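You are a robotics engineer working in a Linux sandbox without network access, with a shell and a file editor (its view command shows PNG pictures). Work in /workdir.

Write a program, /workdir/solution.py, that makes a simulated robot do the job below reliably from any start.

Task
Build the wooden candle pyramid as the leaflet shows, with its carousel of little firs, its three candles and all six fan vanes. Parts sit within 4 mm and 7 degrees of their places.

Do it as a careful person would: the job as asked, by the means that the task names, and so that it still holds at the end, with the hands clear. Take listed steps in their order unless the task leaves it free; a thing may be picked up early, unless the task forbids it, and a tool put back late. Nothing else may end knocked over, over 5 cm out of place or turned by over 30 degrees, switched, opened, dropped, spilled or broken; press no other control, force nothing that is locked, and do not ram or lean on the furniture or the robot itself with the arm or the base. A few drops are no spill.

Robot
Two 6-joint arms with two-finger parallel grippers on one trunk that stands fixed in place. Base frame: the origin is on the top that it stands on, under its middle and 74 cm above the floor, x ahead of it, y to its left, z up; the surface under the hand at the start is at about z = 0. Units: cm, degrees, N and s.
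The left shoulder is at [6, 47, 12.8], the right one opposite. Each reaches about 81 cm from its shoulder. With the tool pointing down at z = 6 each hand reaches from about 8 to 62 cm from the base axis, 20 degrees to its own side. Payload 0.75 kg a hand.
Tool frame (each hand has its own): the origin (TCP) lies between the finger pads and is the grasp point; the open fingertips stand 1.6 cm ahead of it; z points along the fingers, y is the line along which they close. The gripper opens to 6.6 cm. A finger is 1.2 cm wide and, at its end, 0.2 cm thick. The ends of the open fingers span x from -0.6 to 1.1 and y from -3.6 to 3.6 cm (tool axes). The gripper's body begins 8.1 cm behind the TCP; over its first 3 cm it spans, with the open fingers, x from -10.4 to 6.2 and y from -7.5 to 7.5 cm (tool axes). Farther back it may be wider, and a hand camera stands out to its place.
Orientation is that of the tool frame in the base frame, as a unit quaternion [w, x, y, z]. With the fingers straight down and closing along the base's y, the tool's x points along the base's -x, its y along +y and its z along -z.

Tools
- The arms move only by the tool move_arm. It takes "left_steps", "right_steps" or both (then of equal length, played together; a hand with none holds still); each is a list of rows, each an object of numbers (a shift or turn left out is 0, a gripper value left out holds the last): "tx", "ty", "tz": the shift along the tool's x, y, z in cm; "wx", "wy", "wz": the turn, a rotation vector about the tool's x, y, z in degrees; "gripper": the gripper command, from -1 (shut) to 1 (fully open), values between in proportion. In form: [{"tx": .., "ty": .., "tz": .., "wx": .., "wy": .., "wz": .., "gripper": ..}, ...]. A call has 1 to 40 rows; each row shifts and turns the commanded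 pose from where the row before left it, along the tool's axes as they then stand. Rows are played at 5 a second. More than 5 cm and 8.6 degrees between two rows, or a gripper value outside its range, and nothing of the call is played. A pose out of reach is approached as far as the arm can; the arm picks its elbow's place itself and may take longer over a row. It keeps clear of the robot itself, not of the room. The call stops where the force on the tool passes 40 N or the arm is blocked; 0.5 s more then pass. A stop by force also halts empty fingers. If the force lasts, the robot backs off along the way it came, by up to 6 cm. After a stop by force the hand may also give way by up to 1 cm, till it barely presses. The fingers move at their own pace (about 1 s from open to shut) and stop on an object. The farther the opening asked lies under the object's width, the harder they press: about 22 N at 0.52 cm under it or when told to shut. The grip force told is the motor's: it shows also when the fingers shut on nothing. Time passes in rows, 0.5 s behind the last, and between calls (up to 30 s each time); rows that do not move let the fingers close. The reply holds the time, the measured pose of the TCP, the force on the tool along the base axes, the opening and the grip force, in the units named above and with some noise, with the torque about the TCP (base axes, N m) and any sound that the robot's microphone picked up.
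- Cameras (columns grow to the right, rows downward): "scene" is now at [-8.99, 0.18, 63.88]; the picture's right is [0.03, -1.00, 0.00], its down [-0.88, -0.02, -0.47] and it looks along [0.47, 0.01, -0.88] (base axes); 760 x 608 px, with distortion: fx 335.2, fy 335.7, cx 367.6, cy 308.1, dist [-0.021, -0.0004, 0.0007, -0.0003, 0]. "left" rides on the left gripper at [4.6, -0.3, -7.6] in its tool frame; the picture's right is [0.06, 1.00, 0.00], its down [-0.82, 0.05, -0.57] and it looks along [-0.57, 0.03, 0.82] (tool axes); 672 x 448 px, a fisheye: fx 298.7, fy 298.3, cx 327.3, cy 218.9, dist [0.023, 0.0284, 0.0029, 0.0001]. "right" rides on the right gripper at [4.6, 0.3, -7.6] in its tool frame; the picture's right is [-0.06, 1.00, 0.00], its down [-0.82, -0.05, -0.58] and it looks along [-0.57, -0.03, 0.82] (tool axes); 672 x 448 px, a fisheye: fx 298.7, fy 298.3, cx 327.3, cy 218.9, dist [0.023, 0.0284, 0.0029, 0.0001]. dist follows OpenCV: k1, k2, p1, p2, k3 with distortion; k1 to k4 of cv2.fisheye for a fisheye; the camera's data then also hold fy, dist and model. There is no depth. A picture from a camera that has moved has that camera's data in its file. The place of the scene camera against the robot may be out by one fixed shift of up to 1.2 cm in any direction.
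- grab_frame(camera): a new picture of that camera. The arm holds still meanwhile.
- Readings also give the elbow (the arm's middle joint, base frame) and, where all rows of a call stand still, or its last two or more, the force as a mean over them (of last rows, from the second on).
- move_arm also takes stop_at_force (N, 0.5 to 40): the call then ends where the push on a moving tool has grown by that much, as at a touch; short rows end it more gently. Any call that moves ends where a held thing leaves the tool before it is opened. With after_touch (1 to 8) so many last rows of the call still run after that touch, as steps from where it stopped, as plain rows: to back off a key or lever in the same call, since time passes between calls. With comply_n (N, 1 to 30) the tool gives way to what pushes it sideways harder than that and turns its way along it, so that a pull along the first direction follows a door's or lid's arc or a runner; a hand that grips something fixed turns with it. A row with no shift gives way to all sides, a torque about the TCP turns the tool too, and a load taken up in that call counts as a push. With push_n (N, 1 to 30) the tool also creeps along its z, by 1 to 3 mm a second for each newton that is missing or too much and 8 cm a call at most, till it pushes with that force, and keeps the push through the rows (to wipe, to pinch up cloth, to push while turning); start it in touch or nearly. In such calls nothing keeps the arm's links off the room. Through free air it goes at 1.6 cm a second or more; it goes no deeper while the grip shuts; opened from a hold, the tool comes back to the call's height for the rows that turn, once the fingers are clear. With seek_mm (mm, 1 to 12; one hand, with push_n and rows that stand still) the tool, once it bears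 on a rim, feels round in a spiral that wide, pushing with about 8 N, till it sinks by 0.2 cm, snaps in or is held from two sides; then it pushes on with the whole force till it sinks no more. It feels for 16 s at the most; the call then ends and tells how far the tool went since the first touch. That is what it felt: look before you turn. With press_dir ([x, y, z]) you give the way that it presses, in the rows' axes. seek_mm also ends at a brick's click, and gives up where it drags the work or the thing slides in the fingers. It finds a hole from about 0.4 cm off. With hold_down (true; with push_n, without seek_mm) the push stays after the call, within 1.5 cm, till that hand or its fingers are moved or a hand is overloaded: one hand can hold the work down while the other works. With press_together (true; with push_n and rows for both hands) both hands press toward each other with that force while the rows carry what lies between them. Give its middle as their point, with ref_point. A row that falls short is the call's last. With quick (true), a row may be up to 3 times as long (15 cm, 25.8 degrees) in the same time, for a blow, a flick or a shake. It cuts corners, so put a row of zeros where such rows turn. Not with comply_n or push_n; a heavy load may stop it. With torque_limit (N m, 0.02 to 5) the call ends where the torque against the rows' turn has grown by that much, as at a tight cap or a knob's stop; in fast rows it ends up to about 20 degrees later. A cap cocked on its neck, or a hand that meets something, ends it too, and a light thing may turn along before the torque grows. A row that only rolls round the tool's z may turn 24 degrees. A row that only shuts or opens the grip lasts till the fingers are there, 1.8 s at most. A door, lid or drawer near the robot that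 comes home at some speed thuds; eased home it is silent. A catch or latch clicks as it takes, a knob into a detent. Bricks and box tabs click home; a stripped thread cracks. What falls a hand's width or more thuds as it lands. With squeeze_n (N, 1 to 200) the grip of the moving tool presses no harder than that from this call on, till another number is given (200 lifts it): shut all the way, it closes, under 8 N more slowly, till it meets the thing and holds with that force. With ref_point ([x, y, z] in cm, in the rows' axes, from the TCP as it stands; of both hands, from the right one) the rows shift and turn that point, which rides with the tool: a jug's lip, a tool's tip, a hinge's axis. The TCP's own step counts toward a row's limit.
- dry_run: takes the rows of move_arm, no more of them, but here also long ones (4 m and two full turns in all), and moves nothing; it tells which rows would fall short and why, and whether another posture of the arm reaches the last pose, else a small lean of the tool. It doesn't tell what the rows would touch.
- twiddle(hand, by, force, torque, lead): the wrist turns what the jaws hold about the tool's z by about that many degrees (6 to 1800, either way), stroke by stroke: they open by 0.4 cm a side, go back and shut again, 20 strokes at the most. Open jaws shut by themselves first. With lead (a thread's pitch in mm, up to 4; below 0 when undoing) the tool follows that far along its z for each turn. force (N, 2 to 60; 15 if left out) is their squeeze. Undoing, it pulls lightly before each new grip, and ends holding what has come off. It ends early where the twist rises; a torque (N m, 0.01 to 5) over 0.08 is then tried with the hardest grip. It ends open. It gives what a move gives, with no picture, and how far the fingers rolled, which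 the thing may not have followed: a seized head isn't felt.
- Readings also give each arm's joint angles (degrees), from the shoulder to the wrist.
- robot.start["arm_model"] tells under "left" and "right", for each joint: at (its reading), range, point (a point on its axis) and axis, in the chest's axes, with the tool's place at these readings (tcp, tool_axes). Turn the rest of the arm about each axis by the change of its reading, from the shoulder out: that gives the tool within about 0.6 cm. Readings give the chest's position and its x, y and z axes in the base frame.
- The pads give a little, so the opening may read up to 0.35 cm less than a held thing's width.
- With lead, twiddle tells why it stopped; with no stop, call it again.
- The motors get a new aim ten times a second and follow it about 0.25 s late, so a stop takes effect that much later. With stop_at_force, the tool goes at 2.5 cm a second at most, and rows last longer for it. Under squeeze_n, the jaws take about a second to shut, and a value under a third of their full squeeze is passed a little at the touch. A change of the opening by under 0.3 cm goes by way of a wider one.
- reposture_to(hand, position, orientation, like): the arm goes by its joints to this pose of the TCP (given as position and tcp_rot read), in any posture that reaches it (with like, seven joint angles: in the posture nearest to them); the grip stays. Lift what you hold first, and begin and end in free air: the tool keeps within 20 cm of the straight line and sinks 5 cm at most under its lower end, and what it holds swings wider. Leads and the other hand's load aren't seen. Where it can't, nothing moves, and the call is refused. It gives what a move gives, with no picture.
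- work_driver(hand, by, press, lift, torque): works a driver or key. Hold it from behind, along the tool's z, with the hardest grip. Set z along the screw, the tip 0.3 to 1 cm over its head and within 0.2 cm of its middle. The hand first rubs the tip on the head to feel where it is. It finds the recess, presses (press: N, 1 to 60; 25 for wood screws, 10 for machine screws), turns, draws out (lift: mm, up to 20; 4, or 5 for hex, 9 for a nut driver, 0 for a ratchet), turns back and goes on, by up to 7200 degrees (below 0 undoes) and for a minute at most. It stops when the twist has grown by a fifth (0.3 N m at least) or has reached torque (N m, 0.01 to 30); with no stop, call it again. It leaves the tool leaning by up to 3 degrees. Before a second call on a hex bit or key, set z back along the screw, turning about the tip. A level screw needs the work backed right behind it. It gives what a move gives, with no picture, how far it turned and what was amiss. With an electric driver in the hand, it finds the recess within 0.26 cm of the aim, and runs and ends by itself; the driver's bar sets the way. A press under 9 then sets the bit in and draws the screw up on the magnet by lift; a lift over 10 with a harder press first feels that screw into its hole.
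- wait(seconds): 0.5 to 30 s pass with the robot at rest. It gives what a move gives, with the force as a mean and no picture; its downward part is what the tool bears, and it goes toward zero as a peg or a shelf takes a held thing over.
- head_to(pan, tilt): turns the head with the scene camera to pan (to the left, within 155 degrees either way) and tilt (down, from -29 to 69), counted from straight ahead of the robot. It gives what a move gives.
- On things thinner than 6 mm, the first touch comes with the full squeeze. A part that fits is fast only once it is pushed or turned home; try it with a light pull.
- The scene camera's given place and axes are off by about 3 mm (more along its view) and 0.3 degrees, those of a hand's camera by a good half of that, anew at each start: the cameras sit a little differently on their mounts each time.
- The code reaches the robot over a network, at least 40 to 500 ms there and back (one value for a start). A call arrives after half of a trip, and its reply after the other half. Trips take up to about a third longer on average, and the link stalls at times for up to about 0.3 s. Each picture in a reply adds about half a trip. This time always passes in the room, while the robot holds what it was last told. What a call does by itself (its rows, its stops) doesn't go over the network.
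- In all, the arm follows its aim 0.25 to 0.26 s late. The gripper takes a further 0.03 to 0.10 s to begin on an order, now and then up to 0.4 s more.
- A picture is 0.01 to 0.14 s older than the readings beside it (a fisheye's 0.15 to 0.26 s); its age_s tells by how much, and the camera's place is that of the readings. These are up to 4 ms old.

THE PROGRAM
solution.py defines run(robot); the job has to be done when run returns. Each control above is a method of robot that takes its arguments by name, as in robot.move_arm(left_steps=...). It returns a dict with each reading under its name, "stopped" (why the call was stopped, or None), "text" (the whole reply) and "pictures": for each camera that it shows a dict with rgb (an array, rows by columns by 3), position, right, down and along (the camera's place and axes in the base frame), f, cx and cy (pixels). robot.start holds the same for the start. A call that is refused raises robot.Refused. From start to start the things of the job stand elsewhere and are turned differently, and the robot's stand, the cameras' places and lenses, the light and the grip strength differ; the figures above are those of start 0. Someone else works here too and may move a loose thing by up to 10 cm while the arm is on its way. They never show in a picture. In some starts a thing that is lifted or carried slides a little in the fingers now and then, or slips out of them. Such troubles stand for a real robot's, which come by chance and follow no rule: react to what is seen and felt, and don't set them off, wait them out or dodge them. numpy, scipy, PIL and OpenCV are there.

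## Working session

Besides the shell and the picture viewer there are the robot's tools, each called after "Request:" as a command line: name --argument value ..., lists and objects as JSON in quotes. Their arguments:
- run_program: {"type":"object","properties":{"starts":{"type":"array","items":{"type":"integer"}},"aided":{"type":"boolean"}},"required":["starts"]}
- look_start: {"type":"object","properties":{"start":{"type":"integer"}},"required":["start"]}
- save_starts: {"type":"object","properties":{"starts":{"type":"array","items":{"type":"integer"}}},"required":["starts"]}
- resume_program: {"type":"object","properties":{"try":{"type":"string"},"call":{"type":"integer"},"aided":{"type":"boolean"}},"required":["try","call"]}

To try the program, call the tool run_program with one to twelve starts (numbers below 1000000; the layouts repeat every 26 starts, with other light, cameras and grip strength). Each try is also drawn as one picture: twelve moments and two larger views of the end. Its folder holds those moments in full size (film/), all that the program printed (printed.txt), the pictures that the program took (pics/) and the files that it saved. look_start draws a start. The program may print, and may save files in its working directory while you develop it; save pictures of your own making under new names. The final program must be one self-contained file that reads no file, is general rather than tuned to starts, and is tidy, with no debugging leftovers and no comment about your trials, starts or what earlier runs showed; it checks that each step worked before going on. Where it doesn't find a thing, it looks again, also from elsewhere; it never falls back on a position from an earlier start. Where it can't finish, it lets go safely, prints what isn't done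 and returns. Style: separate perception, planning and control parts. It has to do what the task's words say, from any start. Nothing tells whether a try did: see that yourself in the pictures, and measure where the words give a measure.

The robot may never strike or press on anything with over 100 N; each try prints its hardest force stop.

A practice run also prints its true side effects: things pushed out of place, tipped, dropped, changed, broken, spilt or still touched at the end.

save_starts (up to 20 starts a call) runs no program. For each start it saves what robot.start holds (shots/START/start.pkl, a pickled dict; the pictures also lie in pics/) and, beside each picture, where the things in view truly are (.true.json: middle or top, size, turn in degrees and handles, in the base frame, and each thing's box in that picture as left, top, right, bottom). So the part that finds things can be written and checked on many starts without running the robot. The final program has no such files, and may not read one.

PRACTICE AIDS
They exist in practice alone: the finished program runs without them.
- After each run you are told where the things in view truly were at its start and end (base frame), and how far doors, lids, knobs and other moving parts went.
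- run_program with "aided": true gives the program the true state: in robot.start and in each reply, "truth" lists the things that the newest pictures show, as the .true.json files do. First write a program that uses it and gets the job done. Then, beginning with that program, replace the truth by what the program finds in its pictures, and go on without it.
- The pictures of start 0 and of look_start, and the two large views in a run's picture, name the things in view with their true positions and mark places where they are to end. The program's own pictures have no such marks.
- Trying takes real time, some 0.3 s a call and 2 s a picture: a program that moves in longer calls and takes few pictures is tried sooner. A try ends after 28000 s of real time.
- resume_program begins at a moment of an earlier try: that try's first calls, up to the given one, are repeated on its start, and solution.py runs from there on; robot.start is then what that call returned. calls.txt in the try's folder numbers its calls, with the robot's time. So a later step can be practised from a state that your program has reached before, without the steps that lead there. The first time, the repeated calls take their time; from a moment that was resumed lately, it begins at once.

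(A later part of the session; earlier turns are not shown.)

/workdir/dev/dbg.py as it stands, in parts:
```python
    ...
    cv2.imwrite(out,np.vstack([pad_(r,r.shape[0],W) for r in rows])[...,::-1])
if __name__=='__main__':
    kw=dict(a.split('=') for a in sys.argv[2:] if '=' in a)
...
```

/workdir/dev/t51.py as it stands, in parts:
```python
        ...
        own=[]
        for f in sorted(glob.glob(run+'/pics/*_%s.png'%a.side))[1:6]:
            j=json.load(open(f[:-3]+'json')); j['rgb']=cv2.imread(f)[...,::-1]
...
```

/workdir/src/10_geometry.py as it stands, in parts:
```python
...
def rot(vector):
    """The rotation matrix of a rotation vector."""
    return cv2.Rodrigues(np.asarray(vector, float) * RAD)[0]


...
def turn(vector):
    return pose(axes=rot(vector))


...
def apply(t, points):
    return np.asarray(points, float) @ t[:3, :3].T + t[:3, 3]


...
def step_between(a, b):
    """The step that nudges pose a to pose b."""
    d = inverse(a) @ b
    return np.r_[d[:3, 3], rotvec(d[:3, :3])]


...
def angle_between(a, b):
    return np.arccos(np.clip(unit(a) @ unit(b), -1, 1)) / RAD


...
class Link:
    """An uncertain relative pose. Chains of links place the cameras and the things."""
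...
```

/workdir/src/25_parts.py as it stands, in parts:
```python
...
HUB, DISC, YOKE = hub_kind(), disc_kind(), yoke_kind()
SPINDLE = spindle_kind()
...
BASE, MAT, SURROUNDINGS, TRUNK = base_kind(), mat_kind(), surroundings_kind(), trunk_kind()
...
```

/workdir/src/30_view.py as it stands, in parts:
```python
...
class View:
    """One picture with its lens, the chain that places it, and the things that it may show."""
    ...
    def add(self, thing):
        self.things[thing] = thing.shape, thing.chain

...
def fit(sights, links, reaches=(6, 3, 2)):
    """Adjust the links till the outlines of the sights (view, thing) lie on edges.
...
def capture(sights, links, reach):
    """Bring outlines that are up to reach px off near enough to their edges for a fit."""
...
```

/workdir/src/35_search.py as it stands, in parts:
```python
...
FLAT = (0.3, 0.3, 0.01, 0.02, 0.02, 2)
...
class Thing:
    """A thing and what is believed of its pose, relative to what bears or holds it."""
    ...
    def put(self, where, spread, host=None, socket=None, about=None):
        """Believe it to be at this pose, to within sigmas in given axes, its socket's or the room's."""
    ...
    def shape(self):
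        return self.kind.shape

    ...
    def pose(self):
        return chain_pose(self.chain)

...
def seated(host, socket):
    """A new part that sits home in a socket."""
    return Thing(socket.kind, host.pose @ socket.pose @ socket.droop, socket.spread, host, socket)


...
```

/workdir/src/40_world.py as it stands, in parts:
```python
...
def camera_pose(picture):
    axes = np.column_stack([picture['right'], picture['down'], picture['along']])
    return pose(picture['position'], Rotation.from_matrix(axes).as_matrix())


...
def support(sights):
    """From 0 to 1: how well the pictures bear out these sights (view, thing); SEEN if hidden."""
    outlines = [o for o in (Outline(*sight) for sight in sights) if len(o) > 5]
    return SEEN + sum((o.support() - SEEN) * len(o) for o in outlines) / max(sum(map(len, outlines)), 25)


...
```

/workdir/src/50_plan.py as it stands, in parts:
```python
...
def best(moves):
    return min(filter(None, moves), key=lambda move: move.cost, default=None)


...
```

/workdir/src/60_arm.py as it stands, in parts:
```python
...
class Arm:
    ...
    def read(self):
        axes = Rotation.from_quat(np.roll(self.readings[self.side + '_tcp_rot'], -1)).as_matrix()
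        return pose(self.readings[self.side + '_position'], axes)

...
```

```bash
cd /workdir/dev; cat load.py | head -40; cat > t80.py <<'P'
from load import *
import json
TRUE={360:((33.8,6.5),-88,-31,-84),361:((17.9,7.5),-84,-89,29),362:((33.6,9.5),-90,-93,-91),363:((30.6,12.8),-88,-151,146),
364:((33.8,5.6),-90,-29,-83),365:((32.5,5.4),-89,-28,155),366:((36.7,6.3),-90,-89,140),367:((36.1,5.6),-95,-28,153),
368:((29.3,7.0),92,-90,37),369:((40.8,5.7),178,-152,35),370:((19.4,5.3),96,-151,-97),371:((28.8,10.5),-90,-150,153)}
def pic(f):
    p=json.load(open(f[:-4]+'.json')); p['rgb']=cv2.imread(f)[...,::-1].copy(); return p
def one(s):
    xy,by,hy,dy=TRUE[s]; d='/workdir/runs/024_start%d/pics/'%s
    base=Thing(BASE,pose((*xy,0),rot((by-90)*Z)),FLAT)
    things=[base]+[seated(base,k) for k in BASE.sockets]
    sp=things[1]
    hub=Thing(HUB,pose((*xy,16.0),rot(hy*Z)),SPINDLE.sockets[1].spread,sp,SPINDLE.sockets[1])
    disc=Thing(DISC,pose((*xy,3.4),rot((dy+30)*Z)),SPINDLE.sockets[0].spread,sp,SPINDLE.sockets[0])
    vanes=[seated(hub,k) for k in HUB.sockets]; things+=[hub,disc]+vanes+[seated(disc,k) for k in DISC.sockets]
    views=[]
    for cam in ('scene','left','right'):
        f=sorted(glob.glob(d+'*_%s.png'%cam),key=lambda s:int(s.split('/')[-1].split('_')[0]))[-1]
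        p=pic(f); best=None
        for roll in ((0,) if cam=='scene' else (0,-3,3,-6,6,-9,9)):
            trim=Link(np.eye(4),(.7,.7,.7,.4,.4,.4) if cam=='scene' else (1,1,1,5,5,5)); trim.pose=turn(roll*Z)
            v=View(p,[Link(camera_pose(p)),trim],trim)
            for t in things: v.add(t)
            ss=[(v,t) for t in things]
            capture(ss,[trim],12 if cam=='scene' else 50); fit(ss,[trim],(10,8,6,4,3,2))
            sc=support(ss)
            if not best or sc>best[0]: best=(sc,v)
        if best[0]>0.4: views.append(best[1])
    ss=list(product(views,things)); trims=[v.trim for v in views]
    fit(ss,trims+[hub.link,disc.link],(4,3,2))
    for t in vanes: t.put(t.pose,(.4,.4,.4,7,7,7),hub,t.socket)
    fit(ss,trims+[t.link for t in vanes],(6,4,3,2))
    out=[]
    for t in vanes:
        nom=hub.pose@t.socket.pose
        out.append('%.1fmm/%.0f°(%.2f)'%(10*np.linalg.norm(apply(nom,t.shape.middle)-t.middle),np.linalg.norm(step_between(nom,t.pose)[3:]),support([(v,t) for v in views])))
    return '%d views %d hub tilt %.1f '%(s,len(views),angle_between(hub.pose[:3,2],Z))+' '.join(out)
if __name__=='__main__':
    from multiprocessing import Pool
    for r in Pool(4).map(one,list(TRUE)): print(r)
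P
OMP_NUM_THREADS=1 timeout 550 python3 t80.py
```

```text
import glob, sys, pickle, json, time
sys.path.insert(0,'/workdir/dev')
for _f in sorted(glob.glob('/workdir/src/*.py')):
    exec(compile(open(_f).read(),_f,'exec'),globals())
from util import montage, camRp, quat2R
np.set_printoptions(precision=2,suppress=True,linewidth=170)
def campose(p):
    R,t=camRp(p); return pose(t,R)
def overlay(view,things=None,scale=2,crop=None,gamma=.75,flip=True,pad=25):
    im=(255*(view.rgb/255.)**gamma).astype(np.uint8)
    O=[Outline(view,t) for t in (things or view.things) if len(view.things[t][0].rows)]
    x0=y0=0
    if crop:
        px=np.vstack([o.pixels for o in O]+[np.zeros((0,2))]) if crop is True else Outline(view,crop).pixels
        if len(px):
            x0,y0=np.maximum(px.min(0)-pad,0).astype(int); x1,y1=(px.max(0)+pad).astype(int); im=im[y0:y1,x0:x1]
    if scale>20: scale=min(scale/im.shape[1],.75*scale/im.shape[0])
    im=cv2.resize(im,None,fx=scale,fy=scale,interpolation=cv2.INTER_CUBIC)
    for o in O:
        for p,c in zip(o.pixels,o.crease):
            u=((p-(x0,y0)+.5)*scale-.5)*16
            cv2.circle(im,(int(u[0]),int(u[1])),int(16*min(1.3,.35*scale)),(0,255,255) if c else (255,0,255),-1,cv2.LINE_AA,4)
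    return im[::-1,::-1] if flip and view.fisheye else im
360 views 3 hub tilt 0.3 2.3mm/3°(0.66) 2.3mm/3°(0.57) 2.3mm/3°(0.57) 2.3mm/3°(0.69) 2.3mm/3°(0.65) 2.3mm/3°(0.70)
361 views 3 hub tilt 0.9 2.3mm/3°(0.64) 2.3mm/3°(0.65) 2.3mm/3°(0.59) 2.3mm/3°(0.60) 2.3mm/3°(0.68) 2.3mm/3°(0.66)
362 views 3 hub tilt 0.0 2.3mm/3°(0.63) 2.3mm/3°(0.47) 2.3mm/3°(0.64) 2.3mm/3°(0.63) 2.3mm/3°(0.66) 2.3mm/3°(0.57)
363 views 3 hub tilt 2.1 2.3mm/3°(0.59) 2.3mm/3°(0.55) 2.3mm/3°(0.65) 2.3mm/3°(0.62) 2.3mm/3°(0.64) 2.3mm/3°(0.65)
364 views 3 hub tilt 0.3 2.3mm/3°(0.58) 2.3mm/3°(0.60) 2.3mm/3°(0.63) 2.3mm/3°(0.53) 2.3mm/3°(0.55) 2.3mm/3°(0.60)
365 views 3 hub tilt 0.2 2.3mm/3°(0.60) 2.3mm/3°(0.47) 2.3mm/3°(0.65) 2.3mm/3°(0.66) 2.3mm/3°(0.66) 2.3mm/3°(0.63)
366 views 3 hub tilt 0.1 2.3mm/3°(0.64) 2.3mm/3°(0.68) 2.3mm/3°(0.51) 2.3mm/3°(0.60) 2.3mm/3°(0.59) 2.3mm/3°(0.67)
367 views 3 hub tilt 0.3 2.3mm/3°(0.59) 2.3mm/3°(0.58) 2.3mm/3°(0.38) 2.3mm/3°(0.68) 2.3mm/3°(0.66) 2.3mm/3°(0.66)
368 views 3 hub tilt 0.2 2.3mm/3°(0.60) 2.3mm/3°(0.55) 2.3mm/3°(0.71) 2.3mm/3°(0.64) 2.3mm/3°(0.59) 2.3mm/3°(0.55)
369 views 3 hub tilt 0.3 2.3mm/3°(0.66) 2.3mm/3°(0.58) 2.3mm/3°(0.61) 2.3mm/3°(0.59) 2.3mm/3°(0.60) 2.3mm/3°(0.53)
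370 views 3 hub tilt 0.6 2.3mm/3°(0.37) 2.3mm/3°(0.62) 2.3mm/3°(0.39) 2.3mm/3°(0.66) 2.3mm/3°(0.62) 2.3mm/3°(0.62)
371 views 3 hub tilt 0.2 2.3mm/3°(0.64) 2.3mm/3°(0.62) 2.3mm/3°(0.61) 2.3mm/3°(0.54) 2.3mm/3°(0.61) 2.3mm/3°(0.67)
```

```bash
cd /workdir/dev; python3 - <<'P'
s=open('t80.py').read()
s=s.replace("""hub,t.socket)
    fit(""","""hub,t.socket)
    for v,t in product(views,vanes): v.add(t)
    fit(""")
s=s.replace("""out.append('%.1fmm/%.0f°(%.2f)'%(10*np""","""out.append('root%.1f mid%.1f %.1f°(%.2f) |'%(10*np.linalg.norm(step_between(nom,t.pose)[:3]),10*np""")
open('t80.py','w').write(s)
P
OMP_NUM_THREADS=1 timeout 550 python3 t80.py
```

```text
360 views 3 hub tilt 0.3 root1.2 mid2.4 2.8°(0.67) | root1.5 mid1.9 3.4°(0.58) | root1.1 mid2.4 3.5°(0.62) | root0.9 mid2.2 2.8°(0.73) | root1.1 mid2.1 3.0°(0.71) | root1.0 mid2.1 2.7°(0.72) |
361 views 3 hub tilt 0.9 root1.1 mid2.2 2.9°(0.67) | root1.1 mid2.3 3.2°(0.69) | root0.7 mid2.1 2.6°(0.60) | root1.1 mid1.9 3.0°(0.62) | root1.7 mid1.6 3.8°(0.69) | root0.9 mid2.1 3.1°(0.68) |
362 views 3 hub tilt 0.0 root0.8 mid2.1 3.4°(0.65) | root1.4 mid2.0 5.1°(0.61) | root1.5 mid2.0 3.4°(0.71) | root0.7 mid2.1 2.5°(0.68) | root1.1 mid2.3 2.8°(0.71) | root1.1 mid2.4 3.0°(0.61) |
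363 views 3 hub tilt 2.1 root1.1 mid2.1 4.5°(0.69) | root1.4 mid2.1 5.4°(0.70) | root1.1 mid2.0 3.0°(0.72) | root1.8 mid1.7 4.2°(0.71) | root1.0 mid2.1 3.4°(0.66) | root0.8 mid2.1 3.0°(0.68) |
364 views 3 hub tilt 0.3 root0.7 mid2.1 2.8°(0.61) | root1.4 mid1.7 3.6°(0.65) | root1.1 mid2.5 3.5°(0.67) | root1.4 mid2.2 4.0°(0.64) | root0.9 mid1.9 3.9°(0.61) | root1.3 mid1.9 3.4°(0.64) |
365 views 3 hub tilt 0.2 root1.1 mid2.0 3.3°(0.62) | root1.2 mid2.0 5.0°(0.66) | root1.0 mid2.2 3.3°(0.69) | root1.2 mid2.5 3.4°(0.68) | root1.1 mid2.2 3.2°(0.74) | root0.6 mid1.9 3.4°(0.67) |
366 views 3 hub tilt 0.1 root0.8 mid2.3 2.7°(0.68) | root1.1 mid2.3 3.2°(0.71) | root1.7 mid1.9 5.2°(0.62) | root1.0 mid2.2 2.6°(0.68) | root0.8 mid2.0 2.8°(0.60) | root0.8 mid2.1 2.8°(0.69) |
367 views 3 hub tilt 0.3 root0.6 mid2.2 2.8°(0.64) | root0.9 mid1.8 3.3°(0.62) | root1.3 mid2.0 5.4°(0.59) | root1.2 mid2.4 2.8°(0.72) | root1.6 mid2.7 3.5°(0.75) | root1.0 mid2.2 2.1°(0.72) |
368 views 3 hub tilt 0.2 root1.1 mid2.1 3.1°(0.63) | root0.9 mid2.2 3.8°(0.67) | root0.9 mid2.5 3.0°(0.76) | root0.8 mid2.8 2.7°(0.69) | root1.1 mid2.1 3.1°(0.66) | root1.0 mid2.2 3.0°(0.55) |
369 views 3 hub tilt 0.3 root1.1 mid2.3 3.1°(0.70) | root1.0 mid2.0 3.2°(0.68) | root1.1 mid2.1 3.2°(0.62) | root1.5 mid1.8 3.5°(0.62) | root1.2 mid2.1 3.8°(0.66) | root1.2 mid2.3 3.4°(0.62) |
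370 views 3 hub tilt 0.6 root1.3 mid2.1 3.2°(0.39) | root1.1 mid2.2 3.1°(0.65) | root1.7 mid2.9 3.3°(0.43) | root1.0 mid1.8 2.7°(0.75) | root0.9 mid1.9 2.6°(0.66) | root1.5 mid1.9 3.0°(0.66) |
371 views 3 hub tilt 0.2 root1.2 mid2.4 2.8°(0.67) | root1.1 mid2.3 2.8°(0.64) | root1.1 mid2.2 3.3°(0.65) | root0.7 mid2.2 3.3°(0.59) | root1.3 mid1.9 3.5°(0.68) | root0.9 mid2.5 2.6°(0.69) |
```

```bash
cd /workdir/runs; for s in 367 369 370; do echo == $s; grep -n head_to 024_start$s/calls.txt; ls 024_start$s/pics | grep scene.png | sort -n | tr '\n' ' '; echo; done; cmp ../solution.py ../dev/final_1150.py && echo same
```

```text
== 367
3:3 8.6 s head_to
29:29 89.1 s head_to
493:493 960.2 s head_to
558:558 1087.7 s head_to
000_scene.png 005_scene.png 042_scene.png 545_scene.png 612_scene.png 
== 369
3:3 8.6 s head_to
29:29 92.9 s head_to
400:400 843.8 s head_to
535:535 1102.4 s head_to
000_scene.png 005_scene.png 043_scene.png 449_scene.png 589_scene.png 
== 370
3:3 8.0 s head_to
29:29 91.1 s head_to
469:469 940.9 s head_to
523:523 1047.2 s head_to
000_scene.png 005_scene.png 042_scene.png 521_scene.png 576_scene.png 
same
```

Request:
run_program --starts '[372,373,374,375,376,377,378,379,380,381,382,383]'

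```text
start 372: the program ran to its end; ended at 1147 s after 549 calls; force stops 0; side effects: none; picture: runs/025_start372/film.png
truly, at the start (base frame, cm): pyramid base middle [36.1, 4.0, 1.8], turned -86.0 degrees; spindle middle [42.2, -10.9, 9.4], turned -88.0 degrees; carousel disc middle [13.3, -22.2, 1.4], turned -91.0 degrees; three-armed yoke middle [38.0, -24.8, 1.4], turned -78.0 degrees; fan hub middle [49.1, -11.1, 2.4], turned -99.0 degrees; little fir middle [16.2, -8.8, 2.7], turned 132.0 degrees; pillar middle [26.2, -11.3, 7.4], turned -88.0 degrees; pyramid candle middle [41.1, 19.8, 3.9], turned -98.0 degrees; little fir middle [27.8, 15.0, 0.9], turned 157.0 degrees; pillar middle [31.5, -11.1, 7.4], turned -88.0 degrees; pyramid candle middle [46.4, 19.1, 3.9], turned -98.0 degrees; little fir middle [14.8, 18.4, 2.7], turned 148.0 degrees; pillar middle [36.8, -11.0, 7.4], turned -88.0 degrees; pyramid candle middle [51.7, 18.3, 3.9], turned -98.0 degrees; fan vane middle [12.3, 0.2, 0.7], turned 175.0 degrees; fan vane middle [29.2, 34.3, 0.7], turned 172.0 degrees
truly, at the end (base frame, cm): pyramid base middle [36.2, 4.0, 1.8], turned -86.0 degrees; spindle middle [36.1, 4.0, 9.2], turned -143.0 degrees; carousel disc middle [36.2, 4.0, 4.8], turned 149.0 degrees; three-armed yoke middle [35.3, 5.4, 12.9], turned 33.0 degrees; fan hub middle [36.1, 4.0, 18.4], turned -32.0 degrees; little fir middle [37.8, 6.7, 6.6], turned 142.0 degrees; pillar middle [32.5, 9.5, 6.8], turned -74.0 degrees; pyramid candle middle [39.9, 11.4, 5.3], turned 175.0 degrees; little fir middle [33.0, 4.1, 6.6], turned -57.0 degrees; pillar middle [42.8, 4.4, 6.8], turned -166.0 degrees; pyramid candle middle [40.8, -3.0, 5.3], turned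 135.0 degrees; little fir middle [37.6, 1.2, 6.6], turned -176.0 degrees; pillar middle [33.2, -1.9, 6.8], turned -154.0 degrees; pyramid candle middle [27.9, 3.5, 5.3], turned -34.0 degrees; fan vane middle [41.7, 0.5, 18.4], turned -32.0 degrees; fan vane middle [42.0, 7.1, 18.4], turned 28.0 degrees
The pyramid is built.

start 373: the program ran to its end; ended at 1164 s after 608 calls; force stops 0; side effects: none; picture: runs/025_start373/film.png
truly, at the start (base frame, cm): pyramid base middle [32.3, 4.1, 1.8], turned -92.0 degrees; spindle middle [49.0, -10.2, 9.4], turned -86.0 degrees; carousel disc middle [26.7, -23.6, 1.4], turned 152.0 degrees; three-armed yoke middle [41.7, -26.3, 1.4], turned 91.0 degrees; fan hub middle [48.6, 3.7, 2.4], turned 82.0 degrees; little fir middle [15.4, 22.3, 0.9], turned -131.0 degrees; pillar middle [33.0, -11.3, 7.4], turned -86.0 degrees; pyramid candle middle [38.5, 21.2, 3.9], turned -90.0 degrees; little fir middle [15.3, 24.5, 2.7], turned -10.0 degrees; pillar middle [38.3, -10.9, 7.4], turned -86.0 degrees; pyramid candle middle [43.8, 21.2, 3.9], turned -90.0 degrees; little fir middle [15.3, 13.5, 2.7], turned 105.0 degrees; pillar middle [43.6, -10.5, 7.4], turned -86.0 degrees; pyramid candle middle [49.1, 21.2, 3.9], turned -90.0 degrees; fan vane middle [24.5, 35.4, 2.6], turned 90.0 degrees; fan vane middle [29.8, 35.4, 2.6], turned 90.0 degrees
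truly, at the end (base frame, cm): pyramid base middle [32.8, 5.1, 1.8], turned -92.0 degrees; spindle middle [32.8, 5.1, 9.2], turned -155.0 degrees; carousel disc middle [32.8, 5.1, 4.8], turned 157.0 degrees; three-armed yoke middle [31.9, 3.7, 12.9], turned 148.0 degrees; fan hub middle [32.8, 5.1, 18.4], turned 30.0 degrees; little fir middle [29.6, 4.7, 6.6], turned -168.0 degrees; pillar middle [39.4, 4.8, 6.8], turned -152.0 degrees; pyramid candle middle [36.7, -2.3, 5.3], turned -139.0 degrees; little fir middle [34.0, 8.0, 6.6], turned -71.0 degrees; pillar middle [29.7, 10.9, 6.8], turned -151.0 degrees; pyramid candle middle [37.2, 12.1, 5.3], turned -172.0 degrees; little fir middle [34.7, 2.6, 6.6], turned 126.0 degrees; pillar middle [29.3, -0.5, 6.8], turned -132.0 degrees; pyramid candle middle [24.5, 5.4, 5.3], turned -52.0 degrees; fan vane middle [27.0, 8.4, 18.4], turned 150.0 degrees; fan vane middle [27.0, 1.8, 18.4], turned -150.0 degrees
Setback: the spindle does not go in
Setback: a spindle is not in its place
The pyramid is built.

start 374: the program ran to its end; ended at 1073 s after 510 calls; force stops 0; side effects: none; picture: runs/025_start374/film.png
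truly, at the start (base frame, cm): pyramid base middle [29.4, 6.0, 1.8], turned -93.0 degrees; spindle middle [42.4, -10.7, 9.4], turned -88.0 degrees; carousel disc middle [26.5, -27.4, 1.4], turned -15.0 degrees; three-armed yoke middle [46.0, -25.6, 1.4], turned -81.0 degrees; fan hub middle [45.6, -1.5, 2.4], turned -103.0 degrees; little fir middle [14.8, 6.5, 2.7], turned 135.0 degrees; pillar middle [26.3, -11.3, 7.4], turned -88.0 degrees; pyramid candle middle [40.6, 23.0, 3.9], turned -86.0 degrees; little fir middle [19.3, -8.0, 2.7], turned 82.0 degrees; pillar middle [31.6, -11.1, 7.4], turned -88.0 degrees; pyramid candle middle [45.9, 23.4, 3.9], turned -86.0 degrees; little fir middle [49.8, 16.3, 2.7], turned -159.0 degrees; pillar middle [36.9, -10.9, 7.4], turned -88.0 degrees; pyramid candle middle [51.2, 23.7, 3.9], turned -86.0 degrees; fan vane middle [15.9, 32.3, 0.7], turned -42.0 degrees; fan vane middle [30.1, 35.7, 2.6], turned 90.0 degrees
truly, at the end (base frame, cm): pyramid base middle [29.4, 6.0, 1.8], turned -93.0 degrees; spindle middle [29.4, 5.9, 9.2], turned -137.0 degrees; carousel disc middle [29.4, 6.0, 4.8], turned 37.0 degrees; three-armed yoke middle [28.6, 7.4, 12.9], turned 27.0 degrees; fan hub middle [29.4, 5.9, 18.4], turned -92.0 degrees; little fir middle [31.3, 3.4, 6.6], turned 162.0 degrees; pillar middle [26.4, 11.8, 6.8], turned -74.0 degrees; pyramid candle middle [33.9, 12.9, 5.3], turned 158.0 degrees; little fir middle [26.3, 5.5, 6.6], turned 124.0 degrees; pillar middle [25.8, 0.4, 6.8], turned -171.0 degrees; pyramid candle middle [21.1, 6.3, 5.3], turned -57.0 degrees; little fir middle [30.7, 8.9, 6.6], turned 79.0 degrees; pillar middle [36.0, 5.7, 6.8], turned -108.0 degrees; pyramid candle middle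 [33.3, -1.4, 5.3], turned 117.0 degrees; fan vane middle [29.7, 12.5, 18.4], turned 88.0 degrees; fan vane middle [23.6, 2.8, 18.4], turned -152.0 degrees
The pyramid is built.

start 375: the program ran to its end; ended at 1232 s after 533 calls; force stops 0; side effects: none; picture: runs/025_start375/film.png
truly, at the start (base frame, cm): pyramid base middle [24.9, 5.9, 1.8], turned 5.0 degrees; spindle middle [29.7, -9.7, 9.4], turned -85.0 degrees; carousel disc middle [26.1, -23.0, 1.4], turned -34.0 degrees; three-armed yoke middle [41.9, -20.3, 1.4], turned -89.0 degrees; fan hub middle [45.6, -5.7, 2.4], turned -109.0 degrees; little fir middle [21.4, 21.2, 2.7], turned -42.0 degrees; pillar middle [13.6, -10.9, 7.4], turned -85.0 degrees; pyramid candle middle [40.5, 21.5, 3.9], turned -90.0 degrees; little fir middle [50.7, 6.1, 2.7], turned 47.0 degrees; pillar middle [18.9, -10.5, 7.4], turned -85.0 degrees; pyramid candle middle [45.8, 21.5, 3.9], turned -90.0 degrees; little fir middle [16.7, 24.6, 2.7], turned 157.0 degrees; pillar middle [24.2, -10.0, 7.4], turned -85.0 degrees; pyramid candle middle [51.1, 21.5, 3.9], turned -90.0 degrees; fan vane middle [24.5, 35.4, 2.6], turned 90.0 degrees; fan vane middle [29.8, 35.4, 2.6], turned 90.0 degrees
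truly, at the end (base frame, cm): pyramid base middle [25.0, 5.9, 1.8], turned 5.0 degrees; spindle middle [24.9, 6.0, 9.2], turned -132.0 degrees; carousel disc middle [25.0, 5.9, 4.8], turned 153.0 degrees; three-armed yoke middle [26.5, 5.2, 12.9], turned -115.0 degrees; fan hub middle [25.0, 6.0, 18.4], turned -88.0 degrees; little fir middle [26.4, 8.7, 6.6], turned -178.0 degrees; pillar middle [19.5, 2.2, 6.8], turned -79.0 degrees; pyramid candle middle [17.4, 9.5, 5.3], turned -136.0 degrees; little fir middle [26.7, 3.3, 6.6], turned 117.0 degrees; pillar middle [24.5, 12.5, 6.8], turned -46.0 degrees; pyramid candle middle [25.7, -2.4, 5.3], turned -106.0 degrees; little fir middle [21.8, 5.7, 6.6], turned 179.0 degrees; pillar middle [30.9, 3.1, 6.8], turned -105.0 degrees; pyramid candle middle [31.8, 10.6, 5.3], turned 119.0 degrees; fan vane middle [19.1, 9.1, 18.4], turned 152.0 degrees; fan vane middle [24.7, 12.6, 18.4], turned 92.0 degrees
The pyramid is built.

start 376: the program ran to its end; ended at 1048 s after 547 calls; force stops 0; side effects: none; picture: runs/025_start376/film.png
truly, at the start (base frame, cm): pyramid base middle [37.6, 5.0, 1.8], turned -102.0 degrees; spindle middle [31.7, -10.6, 9.4], turned -88.0 degrees; carousel disc middle [26.1, -25.7, 1.4], turned 69.0 degrees; three-armed yoke middle [44.4, -24.5, 1.4], turned 7.0 degrees; fan hub middle [48.5, -11.5, 2.4], turned -77.0 degrees; little fir middle [16.5, 11.6, 2.7], turned 21.0 degrees; pillar middle [15.7, -11.0, 7.4], turned -88.0 degrees; pyramid candle middle [40.4, 21.5, 3.9], turned -90.0 degrees; little fir middle [45.7, 44.5, 2.7], turned 30.0 degrees; pillar middle [21.0, -10.8, 7.4], turned -88.0 degrees; pyramid candle middle [45.7, 21.5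, 3.9], turned -90.0 degrees; little fir middle [18.2, 16.5, 2.7], turned -106.0 degrees; pillar middle [26.3, -10.7, 7.4], turned -88.0 degrees; pyramid candle middle [51.0, 21.5, 3.9], turned -90.0 degrees; fan vane middle [11.1, 33.5, 0.7], turned 65.0 degrees; fan vane middle [27.4, 33.4, 2.6], turned 92.0 degrees
truly, at the end (base frame, cm): pyramid base middle [37.7, 5.0, 1.8], turned -102.0 degrees; spindle middle [37.7, 5.0, 9.2], turned -154.0 degrees; carousel disc middle [37.7, 5.0, 4.8], turned 28.0 degrees; three-armed yoke middle [37.2, 6.6, 12.9], turned 18.0 degrees; fan hub middle [37.7, 5.0, 18.4], turned -29.0 degrees; little fir middle [34.5, 5.1, 6.6], turned -60.0 degrees; pillar middle [33.3, 0.1, 6.8], turned -40.0 degrees; pyramid candle middle [29.6, 6.8, 5.3], turned -42.0 degrees; little fir middle [39.4, 7.7, 6.6], turned -137.0 degrees; pillar middle [35.7, 11.4, 6.8], turned 20.0 degrees; pyramid candle middle [43.3, 11.1, 5.3], turned 127.0 degrees; little fir middle [39.2, 2.2, 6.6], turned -91.0 degrees; pillar middle [44.2, 3.6, 6.8], turned -71.0 degrees; pyramid candle middle [40.2, -2.9, 5.3], turned -28.0 degrees; fan vane middle [32.0, 1.6, 18.4], turned -149.0 degrees; fan vane middle [31.9, 8.2, 18.4], turned 151.0 degrees
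The pyramid is built.

start 377: the program ran to its end; ended at 1157 s after 536 calls; force stops 0; side effects: none; picture: runs/025_start377/film.png
truly, at the start (base frame, cm): pyramid base middle [32.4, 3.7, 1.8], turned -90.0 degrees; spindle middle [49.0, -12.6, 9.4], turned -98.0 degrees; carousel disc middle [20.4, -18.8, 1.4], turned 159.0 degrees; three-armed yoke middle [40.8, -23.8, 1.4], turned -1.0 degrees; fan hub middle [53.0, -20.5, 2.4], turned 14.0 degrees; little fir middle [16.4, -2.8, 2.7], turned 21.0 degrees; pillar middle [33.1, -10.1, 7.4], turned -98.0 degrees; pyramid candle middle [39.9, 21.9, 3.9], turned -91.0 degrees; little fir middle [50.6, -4.5, 2.7], turned 78.0 degrees; pillar middle [38.4, -10.9, 7.4], turned -98.0 degrees; pyramid candle middle [45.2, 21.8, 3.9], turned -91.0 degrees; little fir middle [45.5, 17.4, 2.7], turned 2.0 degrees; pillar middle [43.6, -11.7, 7.4], turned -98.0 degrees; pyramid candle middle [50.5, 21.8, 3.9], turned -91.0 degrees; fan vane middle [5.6, 29.3, 0.7], turned 126.0 degrees; fan vane middle [27.7, 35.5, 0.7], turned 159.0 degrees
truly, at the end (base frame, cm): pyramid base middle [32.4, 3.7, 1.8], turned -90.0 degrees; spindle middle [32.4, 3.7, 9.2], turned -152.0 degrees; carousel disc middle [32.5, 3.7, 4.8], turned 35.0 degrees; three-armed yoke middle [31.7, 2.3, 12.9], turned 150.0 degrees; fan hub middle [32.4, 3.7, 18.4], turned 21.0 degrees; little fir middle [34.2, 1.1, 6.6], turned 12.0 degrees; pillar middle [39.1, 3.6, 6.8], turned 177.0 degrees; pyramid candle middle [24.2, 3.7, 5.3], turned -52.0 degrees; little fir middle [33.8, 6.5, 6.6], turned 37.0 degrees; pillar middle [29.2, 9.5, 6.8], turned -80.0 degrees; pyramid candle middle [36.6, -3.6, 5.3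], turned -111.0 degrees; little fir middle [29.3, 3.3, 6.6], turned -98.0 degrees; pillar middle [29.1, -2.0, 6.8], turned 161.0 degrees; pyramid candle middle [36.7, 10.8, 5.3], turned 159.0 degrees; fan vane middle [38.7, 6.0, 18.4], turned 21.0 degrees; fan vane middle [27.3, 7.9, 18.4], turned 141.0 degrees
Setback: the vane cannot be taken as it lies
Setback: the vane cannot be taken as it lies
The pyramid is built.

start 378: the program ran to its end; ended at 1955 s after 821 calls; force stops 0; side effects: none; picture: runs/025_start378/film.png
truly, at the start (base frame, cm): pyramid base middle [34.8, 6.3, 1.8], turned -92.0 degrees; spindle middle [42.8, -12.7, 9.4], turned -100.0 degrees; carousel disc middle [10.2, -9.6, 1.4], turned 13.0 degrees; three-armed yoke middle [40.9, -24.9, 1.4], turned -93.0 degrees; fan hub middle [49.6, -12.9, 2.4], turned -92.0 degrees; little fir middle [18.1, 30.1, 2.7], turned 89.0 degrees; pillar middle [27.0, -9.9, 7.4], turned -100.0 degrees; pyramid candle middle [40.4, 21.5, 3.9], turned -90.0 degrees; little fir middle [27.0, 14.0, 1.0], turned -44.0 degrees; pillar middle [32.2, -10.8, 7.4], turned -100.0 degrees; pyramid candle middle [45.7, 21.5, 3.9], turned -90.0 degrees; little fir middle [43.2, 44.9, 2.7], turned -11.0 degrees; pillar middle [37.4, -11.6, 7.4], turned -100.0 degrees; pyramid candle middle [51.0, 21.5, 3.9], turned -90.0 degrees; fan vane middle [30.5, 42.0, 0.7], turned 48.0 degrees; fan vane middle [11.2, 19.7, 0.7], turned -97.0 degrees
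truly, at the end (base frame, cm): pyramid base middle [34.8, 6.3, 1.8], turned -92.0 degrees; spindle middle [34.8, 6.2, 9.2], turned -165.0 degrees; carousel disc middle [34.8, 6.2, 4.8], turned -94.0 degrees; three-armed yoke middle [34.0, 7.6, 12.9], turned 28.0 degrees; fan hub middle [37.1, 12.4, 6.3], turned -17.0 degrees; little fir middle [31.6, 6.4, 6.6], turned 19.0 degrees; pillar middle [31.7, 12.1, 6.8], turned -121.0 degrees; pyramid candle middle [39.4, 13.5, 5.3], turned 156.0 degrees; little fir middle [36.2, 3.3, 6.6], turned -60.0 degrees; pillar middle [41.5, 6.0, 6.8], turned -173.0 degrees; pyramid candle middle [38.8, -1.1, 5.3], turned -4.0 degrees; little fir middle [36.5, 8.0, 6.9], turned 7.0 degrees; pillar middle [31.4, 0.6, 6.8], turned -110.0 degrees; pyramid candle middle [26.5, 6.5, 5.3], turned -101.0 degrees; fan vane middle [30.5, 42.0, 0.7], turned 48.0 degrees; fan vane middle [43.2, 10.7, 4.2], turned -17.0 degrees
Setback: a vane is not in its place
Setback: a hub is not in its place
Setback: a fir is not in its place
Setback: no fir is found that can be taken
Setback: no fir is found that can be taken
Setback: no fir is found that can be taken
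Setback: no fir is found that can be taken
Setback: no fir is found that can be taken
Setback: no fir is found that can be taken
Not fitted: 1 x fir, 1 x hub, 6 x vane

start 379: the program ran to its end; ended at 924 s after 522 calls; force stops 0; side effects: none; picture: runs/025_start379/film.png
truly, at the start (base frame, cm): pyramid base middle [34.7, 7.9, 1.8], turned -87.0 degrees; spindle middle [39.4, -8.1, 9.4], turned -81.0 degrees; carousel disc middle [12.3, -11.0, 1.4], turned 120.0 degrees; three-armed yoke middle [43.5, -23.9, 1.4], turned -75.0 degrees; fan hub middle [47.8, -10.7, 2.4], turned -85.0 degrees; little fir middle [24.2, 44.1, 2.7], turned -152.0 degrees; pillar middle [23.5, -10.6, 7.4], turned -81.0 degrees; pyramid candle middle [40.5, 21.5, 3.9], turned -90.0 degrees; little fir middle [17.6, 10.0, 2.7], turned 108.0 degrees; pillar middle [28.7, -9.7, 7.4], turned -81.0 degrees; pyramid candle middle [45.8, 21.5, 3.9], turned -90.0 degrees; little fir middle [20.0, 4.3, 2.7], turned -89.0 degrees; pillar middle [33.9, -8.9, 7.4], turned -81.0 degrees; pyramid candle middle [51.1, 21.5, 3.9], turned -90.0 degrees; fan vane middle [12.9, 32.2, 0.7], turned 137.0 degrees; fan vane middle [30.1, 37.9, 2.6], turned 90.0 degrees
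truly, at the end (base frame, cm): pyramid base middle [34.7, 7.9, 1.8], turned -87.0 degrees; spindle middle [34.7, 7.9, 9.2], turned -152.0 degrees; carousel disc middle [34.7, 7.9, 4.8], turned 156.0 degrees; three-armed yoke middle [36.4, 8.0, 12.9], turned -87.0 degrees; fan hub middle [34.6, 7.8, 18.4], turned -92.0 degrees; little fir middle [36.1, 10.8, 6.6], turned -131.0 degrees; pillar middle [31.7, 2.0, 6.8], turned -56.0 degrees; pyramid candle middle [26.5, 7.4, 5.3], turned 13.0 degrees; little fir middle [31.6, 7.5, 6.6], turned 60.0 degrees; pillar middle [31.1, 13.4, 6.8], turned -45.0 degrees; pyramid candle middle [38.5, 15.2, 5.3], turned 154.0 degrees; little fir middle [36.6, 5.3, 6.6], turned -24.0 degrees; pillar middle [41.3, 8.2, 6.8], turned -86.0 degrees; pyramid candle middle [39.3, 0.9, 5.3], turned -107.0 degrees; fan vane middle [34.4, 1.2, 18.4], turned -92.0 degrees; fan vane middle [34.9, 14.5, 18.4], turned 88.0 degrees
Setback: the yoke is not where it was
The pyramid is built.

start 380: the program ran to its end; ended at 1125 s after 618 calls; force stops 0; side effects: none; picture: runs/025_start380/film.png
truly, at the start (base frame, cm): pyramid base middle [33.8, 5.5, 1.8], turned -90.0 degrees; spindle middle [45.4, -9.1, 9.4], turned -90.0 degrees; carousel disc middle [15.6, -18.1, 1.4], turned -92.0 degrees; three-armed yoke middle [43.3, -22.9, 1.4], turned -67.0 degrees; fan hub middle [50.4, 7.5, 2.4], turned 98.0 degrees; little fir middle [18.7, 5.6, 2.7], turned -66.0 degrees; pillar middle [29.4, -8.9, 7.4], turned -90.0 degrees; pyramid candle middle [39.4, 22.5, 3.9], turned -84.0 degrees; little fir middle [16.0, 11.5, 2.7], turned 138.0 degrees; pillar middle [34.7, -8.9, 7.4], turned -90.0 degrees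; pyramid candle middle [44.6, 23.0, 3.9], turned -84.0 degrees; little fir middle [29.3, 16.3, 2.0], turned -116.0 degrees; pillar middle [40.0, -8.9, 7.4], turned -90.0 degrees; pyramid candle middle [49.9, 23.5, 3.9], turned -84.0 degrees; fan vane middle [24.5, 35.4, 2.6], turned 90.0 degrees; fan vane middle [29.8, 35.4, 2.6], turned 90.0 degrees
truly, at the end (base frame, cm): pyramid base middle [33.9, 5.7, 1.8], turned -90.0 degrees; spindle middle [33.9, 5.6, 9.2], turned -140.0 degrees; carousel disc middle [33.9, 5.7, 4.8], turned 152.0 degrees; three-armed yoke middle [33.1, 7.1, 12.9], turned 30.0 degrees; fan hub middle [33.9, 5.7, 18.4], turned 85.0 degrees; pillar middle [30.6, 11.4, 6.8], turned -71.0 degrees; pyramid candle middle [38.0, 12.8, 5.3], turned -154.0 degrees; little fir middle [30.7, 5.5, 6.6], turned -93.0 degrees; pillar middle [40.5, 5.6, 6.8], turned -162.0 degrees; pyramid candle middle [38.0, -1.5, 5.3], turned -39.0 degrees; little fir middle [35.4, 8.5, 6.6], turned -174.0 degrees; pillar middle [30.6, -0.1, 6.8], turned -111.0 degrees; pyramid candle middle [25.6, 5.6, 5.3], turned -101.0 degrees; fan vane middle [39.4, 1.9, 18.4], turned -35.0 degrees; fan vane middle [39.9, 8.5, 18.3], turned 25.0 degrees; fan vane middle [34.5, 12.3, 18.3], turned 85.0 degrees
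Setback: the fir does not go in
The pyramid is built.

start 381: the program ran to its end; ended at 1179 s after 511 calls; force stops 0; side effects: none; picture: runs/025_start381/film.png
truly, at the start (base frame, cm): pyramid base middle [34.4, 4.8, 1.8], turned -90.0 degrees; spindle middle [36.3, -8.5, 9.4], turned -89.0 degrees; carousel disc middle [17.4, -19.2, 1.4], turned 43.0 degrees; three-armed yoke middle [43.2, -20.7, 1.4], turned -173.0 degrees; fan hub middle [44.6, -9.2, 2.4], turned 0.0 degrees; little fir middle [49.4, 12.8, 2.7], turned -120.0 degrees; pillar middle [20.3, -8.5, 7.4], turned -89.0 degrees; pyramid candle middle [40.5, 21.5, 3.9], turned -90.0 degrees; little fir middle [20.4, 17.9, 2.7], turned 73.0 degrees; pillar middle [25.6, -8.5, 7.4], turned -89.0 degrees; pyramid candle middle [45.8, 21.5, 3.9], turned -90.0 degrees; little fir middle [50.1, 2.9, 2.7], turned -26.0 degrees; pillar middle [30.9, -8.5, 7.4], turned -89.0 degrees; pyramid candle middle [51.1, 21.5, 3.9], turned -90.0 degrees; fan vane middle [26.7, 40.9, 0.7], turned 105.0 degrees; fan vane middle [11.0, 31.5, 0.7], turned -167.0 degrees
truly, at the end (base frame, cm): pyramid base middle [34.5, 4.8, 1.8], turned -90.0 degrees; spindle middle [34.5, 4.8, 9.2], turned -162.0 degrees; carousel disc middle [34.5, 4.8, 4.8], turned -87.0 degrees; three-armed yoke middle [33.7, 3.4, 12.9], turned 150.0 degrees; fan hub middle [34.5, 4.8, 18.4], turned -30.0 degrees; little fir middle [31.3, 4.6, 6.6], turned -118.0 degrees; pillar middle [41.1, 4.8, 6.8], turned -180.0 degrees; pyramid candle middle [26.2, 4.7, 5.3], turned -53.0 degrees; little fir middle [35.9, 7.6, 6.6], turned 129.0 degrees; pillar middle [31.1, 10.5, 6.8], turned -60.0 degrees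; pyramid candle middle [38.7, -2.4, 5.3], turned -109.0 degrees; little fir middle [36.2, 2.1, 6.6], turned 56.0 degrees; pillar middle [31.2, -1.0, 6.8], turned -35.0 degrees; pyramid candle middle [38.6, 12.0, 5.3], turned 161.0 degrees; fan vane middle [40.3, 1.5, 18.4], turned -30.0 degrees; fan vane middle [28.8, 1.4, 18.4], turned -150.0 degrees
Setback: stopped in row 15 (left hand): the held thing left the tool; the commanded pose is now the measured one
The pyramid is built.

start 382: the program ran to its end; ended at 1374 s after 682 calls; force stops 0; side effects: none; picture: runs/025_start382/film.png
truly, at the start (base frame, cm): pyramid base middle [31.0, 5.2, 1.8], turned 88.0 degrees; spindle middle [44.8, -13.1, 9.4], turned -93.0 degrees; carousel disc middle [19.8, -23.8, 1.4], turned 110.0 degrees; three-armed yoke middle [47.8, -24.8, 1.4], turned 87.0 degrees; fan hub middle [48.4, 0.3, 2.4], turned 161.0 degrees; little fir middle [19.6, 20.3, 2.7], turned -70.0 degrees; pillar middle [28.8, -12.1, 7.4], turned -93.0 degrees; pyramid candle middle [40.4, 21.5, 3.9], turned -90.0 degrees; little fir middle [19.8, 30.5, 2.7], turned 3.0 degrees; pillar middle [34.0, -12.4, 7.4], turned -93.0 degrees; pyramid candle middle [45.7, 21.5, 3.9], turned -90.0 degrees; little fir middle [26.1, 25.6, 2.3], turned 52.0 degrees; pillar middle [39.3, -12.7, 7.4], turned -93.0 degrees; pyramid candle middle [51.0, 21.5, 3.9], turned -90.0 degrees; fan vane middle [11.2, 29.4, 0.7], turned -134.0 degrees; fan vane middle [29.8, 35.4, 2.6], turned 90.0 degrees
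truly, at the end (base frame, cm): pyramid base middle [30.4, 4.5, 1.8], turned 88.0 degrees; spindle middle [30.4, 4.5, 9.2], turned -140.0 degrees; carousel disc middle [30.4, 4.5, 4.8], turned 149.0 degrees; three-armed yoke middle [31.2, 3.1, 12.9], turned -152.0 degrees; fan hub middle [30.4, 4.5, 18.4], turned 145.0 degrees; little fir middle [31.9, 1.7, 6.6], turned -25.0 degrees; pillar middle [34.0, 10.1, 6.8], turned -127.0 degrees; pyramid candle middle [26.6, 11.8, 5.3], turned -93.0 degrees; little fir middle [27.3, 4.6, 6.6], turned -69.0 degrees; pillar middle [23.8, 4.7, 6.8], turned -175.0 degrees; pyramid candle middle [38.7, 4.2, 5.3], turned 102.0 degrees; little fir middle [32.1, 7.2, 6.6], turned -165.0 degrees; pillar middle [33.6, -1.4, 6.8], turned -110.0 degrees; pyramid candle middle [26.1, -2.6, 5.3], turned -101.0 degrees; fan vane middle [35.8, 0.7, 18.4], turned -35.0 degrees; fan vane middle [36.4, 7.3, 18.4], turned 25.0 degrees
Setback: stopped in row 13 (right hand): the held thing left the tool; the commanded pose is now the measured one
Setback: the vane is far from where it was meant to be
Setback: the vane does not go in
Setback: the vane does not go in
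The pyramid is built.

start 383: the program ran to its end; ended at 1021 s after 524 calls; force stops 0; side effects: none; picture: runs/025_start383/film.png
truly, at the start (base frame, cm): pyramid base middle [25.4, 6.8, 1.8], turned -83.0 degrees; spindle middle [37.1, -10.8, 9.4], turned -91.0 degrees; carousel disc middle [4.0, -16.1, 1.4], turned -47.0 degrees; three-armed yoke middle [29.3, -21.4, 1.4], turned -174.0 degrees; fan hub middle [41.8, -18.7, 2.4], turned -79.0 degrees; little fir middle [11.3, 30.2, 2.7], turned 27.0 degrees; pillar middle [21.0, -10.4, 7.4], turned -91.0 degrees; pyramid candle middle [29.5, 23.1, 3.9], turned -92.0 degrees; little fir middle [9.8, 16.5, 2.7], turned 37.0 degrees; pillar middle [26.3, -10.5, 7.4], turned -91.0 degrees; pyramid candle middle [34.8, 22.9, 3.9], turned -92.0 degrees; little fir middle [14.3, 36.7, 2.7], turned -164.0 degrees; pillar middle [31.6, -10.6, 7.4], turned -91.0 degrees; pyramid candle middle [40.1, 22.7, 3.9], turned -92.0 degrees; fan vane middle [19.5, 38.1, 2.6], turned 90.0 degrees; fan vane middle [24.8, 38.1, 2.6], turned 90.0 degrees
truly, at the end (base frame, cm): pyramid base middle [25.4, 6.8, 1.8], turned -83.0 degrees; spindle middle [25.4, 6.8, 9.2], turned -158.0 degrees; carousel disc middle [25.4, 6.8, 4.8], turned -87.0 degrees; three-armed yoke middle [27.1, 7.0, 12.9], turned -83.0 degrees; fan hub middle [25.4, 6.7, 18.4], turned -91.0 degrees; little fir middle [26.9, 9.6, 6.6], turned 93.0 degrees; pillar middle [21.4, 12.1, 6.8], turned -152.0 degrees; pyramid candle middle [17.2, 5.7, 5.3], turned -82.0 degrees; little fir middle [27.1, 4.2, 6.6], turned 18.0 degrees; pillar middle [22.9, 0.7, 6.8], turned -123.0 degrees; pyramid candle middle [30.4, 0.1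, 5.3], turned 147.0 degrees; little fir middle [22.2, 6.7, 6.6], turned 98.0 degrees; pillar middle [32.0, 7.6, 6.8], turned -106.0 degrees; pyramid candle middle [28.7, 14.4, 5.3], turned -164.0 degrees; fan vane middle [25.2, 0.1, 18.4], turned -91.0 degrees; fan vane middle [19.5, 3.6, 18.4], turned -151.0 degrees
Setback: the vane is far from where it was meant to be
The pyramid is built.
```

```bash
cd /workdir/runs; for s in 378; do echo == $s; grep -n head_to 025_start$s/calls.txt | head -8; ls 025_start$s/pics | grep .png | sort -n | tr '\n' ' ' | sed 's/.png//g' | cut -c1-2600; echo; done; cat > ../dev/mont.py <<'P'
import sys,glob,json,cv2,numpy as np
run,a,b=sys.argv[1],int(sys.argv[2]),int(sys.argv[3]); cols=int(sys.argv[4]) if len(sys.argv)>4 else 4
W=1600//cols; H=W*2//3; tiles=[]
for f in sorted(glob.glob('/workdir/runs/%s/pics/*.png'%run),key=lambda s:int(s.split('/')[-1].split('_')[0])):
    n=int(f.split('/')[-1].split('_')[0])
    if not a<=n<=b: continue
    im=cv2.imread(f); im=(255*(im/255.)**.75).astype(np.uint8)
    im=im[130:400,200:605] if 'scene' in f else im[::-1,::-1]
    t=cv2.resize(im,(W,H),interpolation=cv2.INTER_AREA); cv2.putText(t,f.split('/')[-1][:-4],(4,16),0,.5,(0,255,255),1); tiles.append(t)
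    print(f.split('/')[-1],json.load(open(f[:-4]+'.json'))['position'])
while len(tiles)%cols: tiles.append(0*tiles[0])
cv2.imwrite('/tmp/a.png',np.vstack([np.hstack(tiles[i:i+cols]) for i in range(0,len(tiles),cols)]))
P
```

```text
== 378
3:3 9.1 s head_to
29:29 94.8 s head_to
490:490 1059.3 s head_to
500:500 1097.8 s head_to
502:502 1101.4 s head_to
504:504 1105.8 s head_to
513:513 1137.7 s head_to
515:515 1142.0 s head_to
000_left 000_right 000_scene 005_scene 008_left 011_left 013_left 017_left 020_left 024_right 028_right 031_right 034_right 037_right 044_scene 047_right 053_right 057_right 058_left 060_right 061_left 068_right 069_left 073_right 074_left 078_right 084_right 088_right 089_left 096_right 097_left 101_right 102_left 106_left 114_left 118_left 119_right 124_left 125_right 128_left 129_right 133_left 139_left 142_left 143_right 146_left 147_right 153_left 154_right 157_left 158_right 164_left 165_right 169_left 170_right 174_right 181_right 186_right 187_left 189_right 190_left 197_right 198_left 200_right 201_left 206_right 207_left 211_right 212_left 217_right 218_left 221_right 222_left 226_left 233_left 237_left 238_right 241_left 242_right 246_left 247_right 254_left 255_right 258_left 259_right 262_left 269_left 272_left 273_right 277_left 278_right 285_left 286_right 289_left 290_right 293_right 299_right 303_right 304_left 306_right 307_left 313_right 314_left 317_right 318_left 321_right 327_right 330_right 331_left 335_right 336_left 341_right 342_left 345_right 346_left 349_right 350_left 353_left 359_left 362_left 363_right 365_left 366_right 373_left 374_right 377_left 378_right 381_left 386_left 389_left 390_right 392_left 393_right 396_left 397_right 400_left 401_right 405_left 411_left 414_left 415_right 421_left 422_right 425_left 426_right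 430_right 436_right 439_right 440_left 442_right 443_left 446_right 447_left 450_right 451_left 455_left 461_left 465_left 466_right 469_left 470_right 476_left 477_right 481_left 482_right 484_left 490_left 493_left 494_right 500_left 501_right 504_left 505_right 508_left 514_left 518_left 519_right 522_left 523_right 529_left 530_right 533_left 534_right 538_left 541_right 545_scene 548_left 551_right 555_scene 557_scene 559_scene 562_left 565_right 568_scene 570_scene 572_scene 574_left 576_left 578_left 580_left 583_right 585_right 587_right 590_right 594_scene 596_scene 598_scene 600_left 602_left 604_left 606_left 609_right 611_right 613_right 615_right 620_scene 622_scene 624_scene 626_left 628_left 630_left 632_left 635_right 637_right 639_right 641_right 646_scene 648_scene 650_scene 652_left 654_left 656_left 658_left 661_right 663_right 665_right 667_right 672_scene 674_scene 676_scene 678_left 680_left 682_left 684_left 687_right 689_right 691_right 693_right 697_scene 699_scene 701_scene 703_left 705_left 707_left 709_left 712_right 714_right 716_right 718_right 723_scene 725_scene 727_scene 729_left 731_left 733_left 735_left 738_right 740_right 742_right 744_right 749_scene 751_scene 753_s
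```

View /workdir/runs/025_start378/film.png

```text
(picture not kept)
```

```bash
cd /workdir/dev; python3 mont.py 025_start378 500 541 4; sed -n 462,492p ../runs/025_start378/calls.txt | tr '\n' ';'
```

```text
500_left.png [31.01, 7.28, 26.58]
501_right.png [30.48, -15.79, 25.33]
504_left.png [30.42, 7.82, 31.03]
505_right.png [30.43, -15.82, 25.35]
508_left.png [45.2, 27.13, 16.39]
514_left.png [45.4, 26.69, 15.18]
518_left.png [34.96, 9.94, 28.87]
519_right.png [16.25, -6.46, 24.87]
522_left.png [34.07, 10.59, 28.61]
523_right.png [16.23, -6.47, 24.78]
529_left.png [34.26, 10.82, 26.78]
530_right.png [16.19, -6.45, 24.68]
533_left.png [33.8, 12.22, 30.22]
534_right.png [16.18, -6.45, 24.65]
538_left.png [27.01, 13.12, 30.49]
541_right.png [29.53, -9.56, 34.27]
462 1000.8 s move_arm;463 1001.9 s move_arm;464 1006.9 s move_arm;465 1007.2 s grab_frame;466 1007.5 s grab_frame;467 1009.9 s move_arm;468 1011.4 s move_arm;469 1011.6 s grab_frame;470 1012.0 s grab_frame;471 1017.8 s move_arm;472 1019.3 s move_arm;473 1020.9 s move_arm;474 1022.6 s move_arm;475 1023.6 s move_arm;476 1023.8 s grab_frame;477 1024.2 s grab_frame;478 1026.5 s move_arm;479 1028.0 s move_arm;480 1028.2 s grab_frame;481 1028.6 s grab_frame;482 1035.7 s move_arm;483 1038.8 s move_arm;484 1039.0 s grab_frame;485 1045.7 s move_arm;486 1049.4 s move_arm;487 1049.6 s grab_frame;488 1054.4 s move_arm;489 1058.0 s move_arm;490 1059.3 s head_to;491 1059.5 s grab_frame;492 1071.7 s move_arm;
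```

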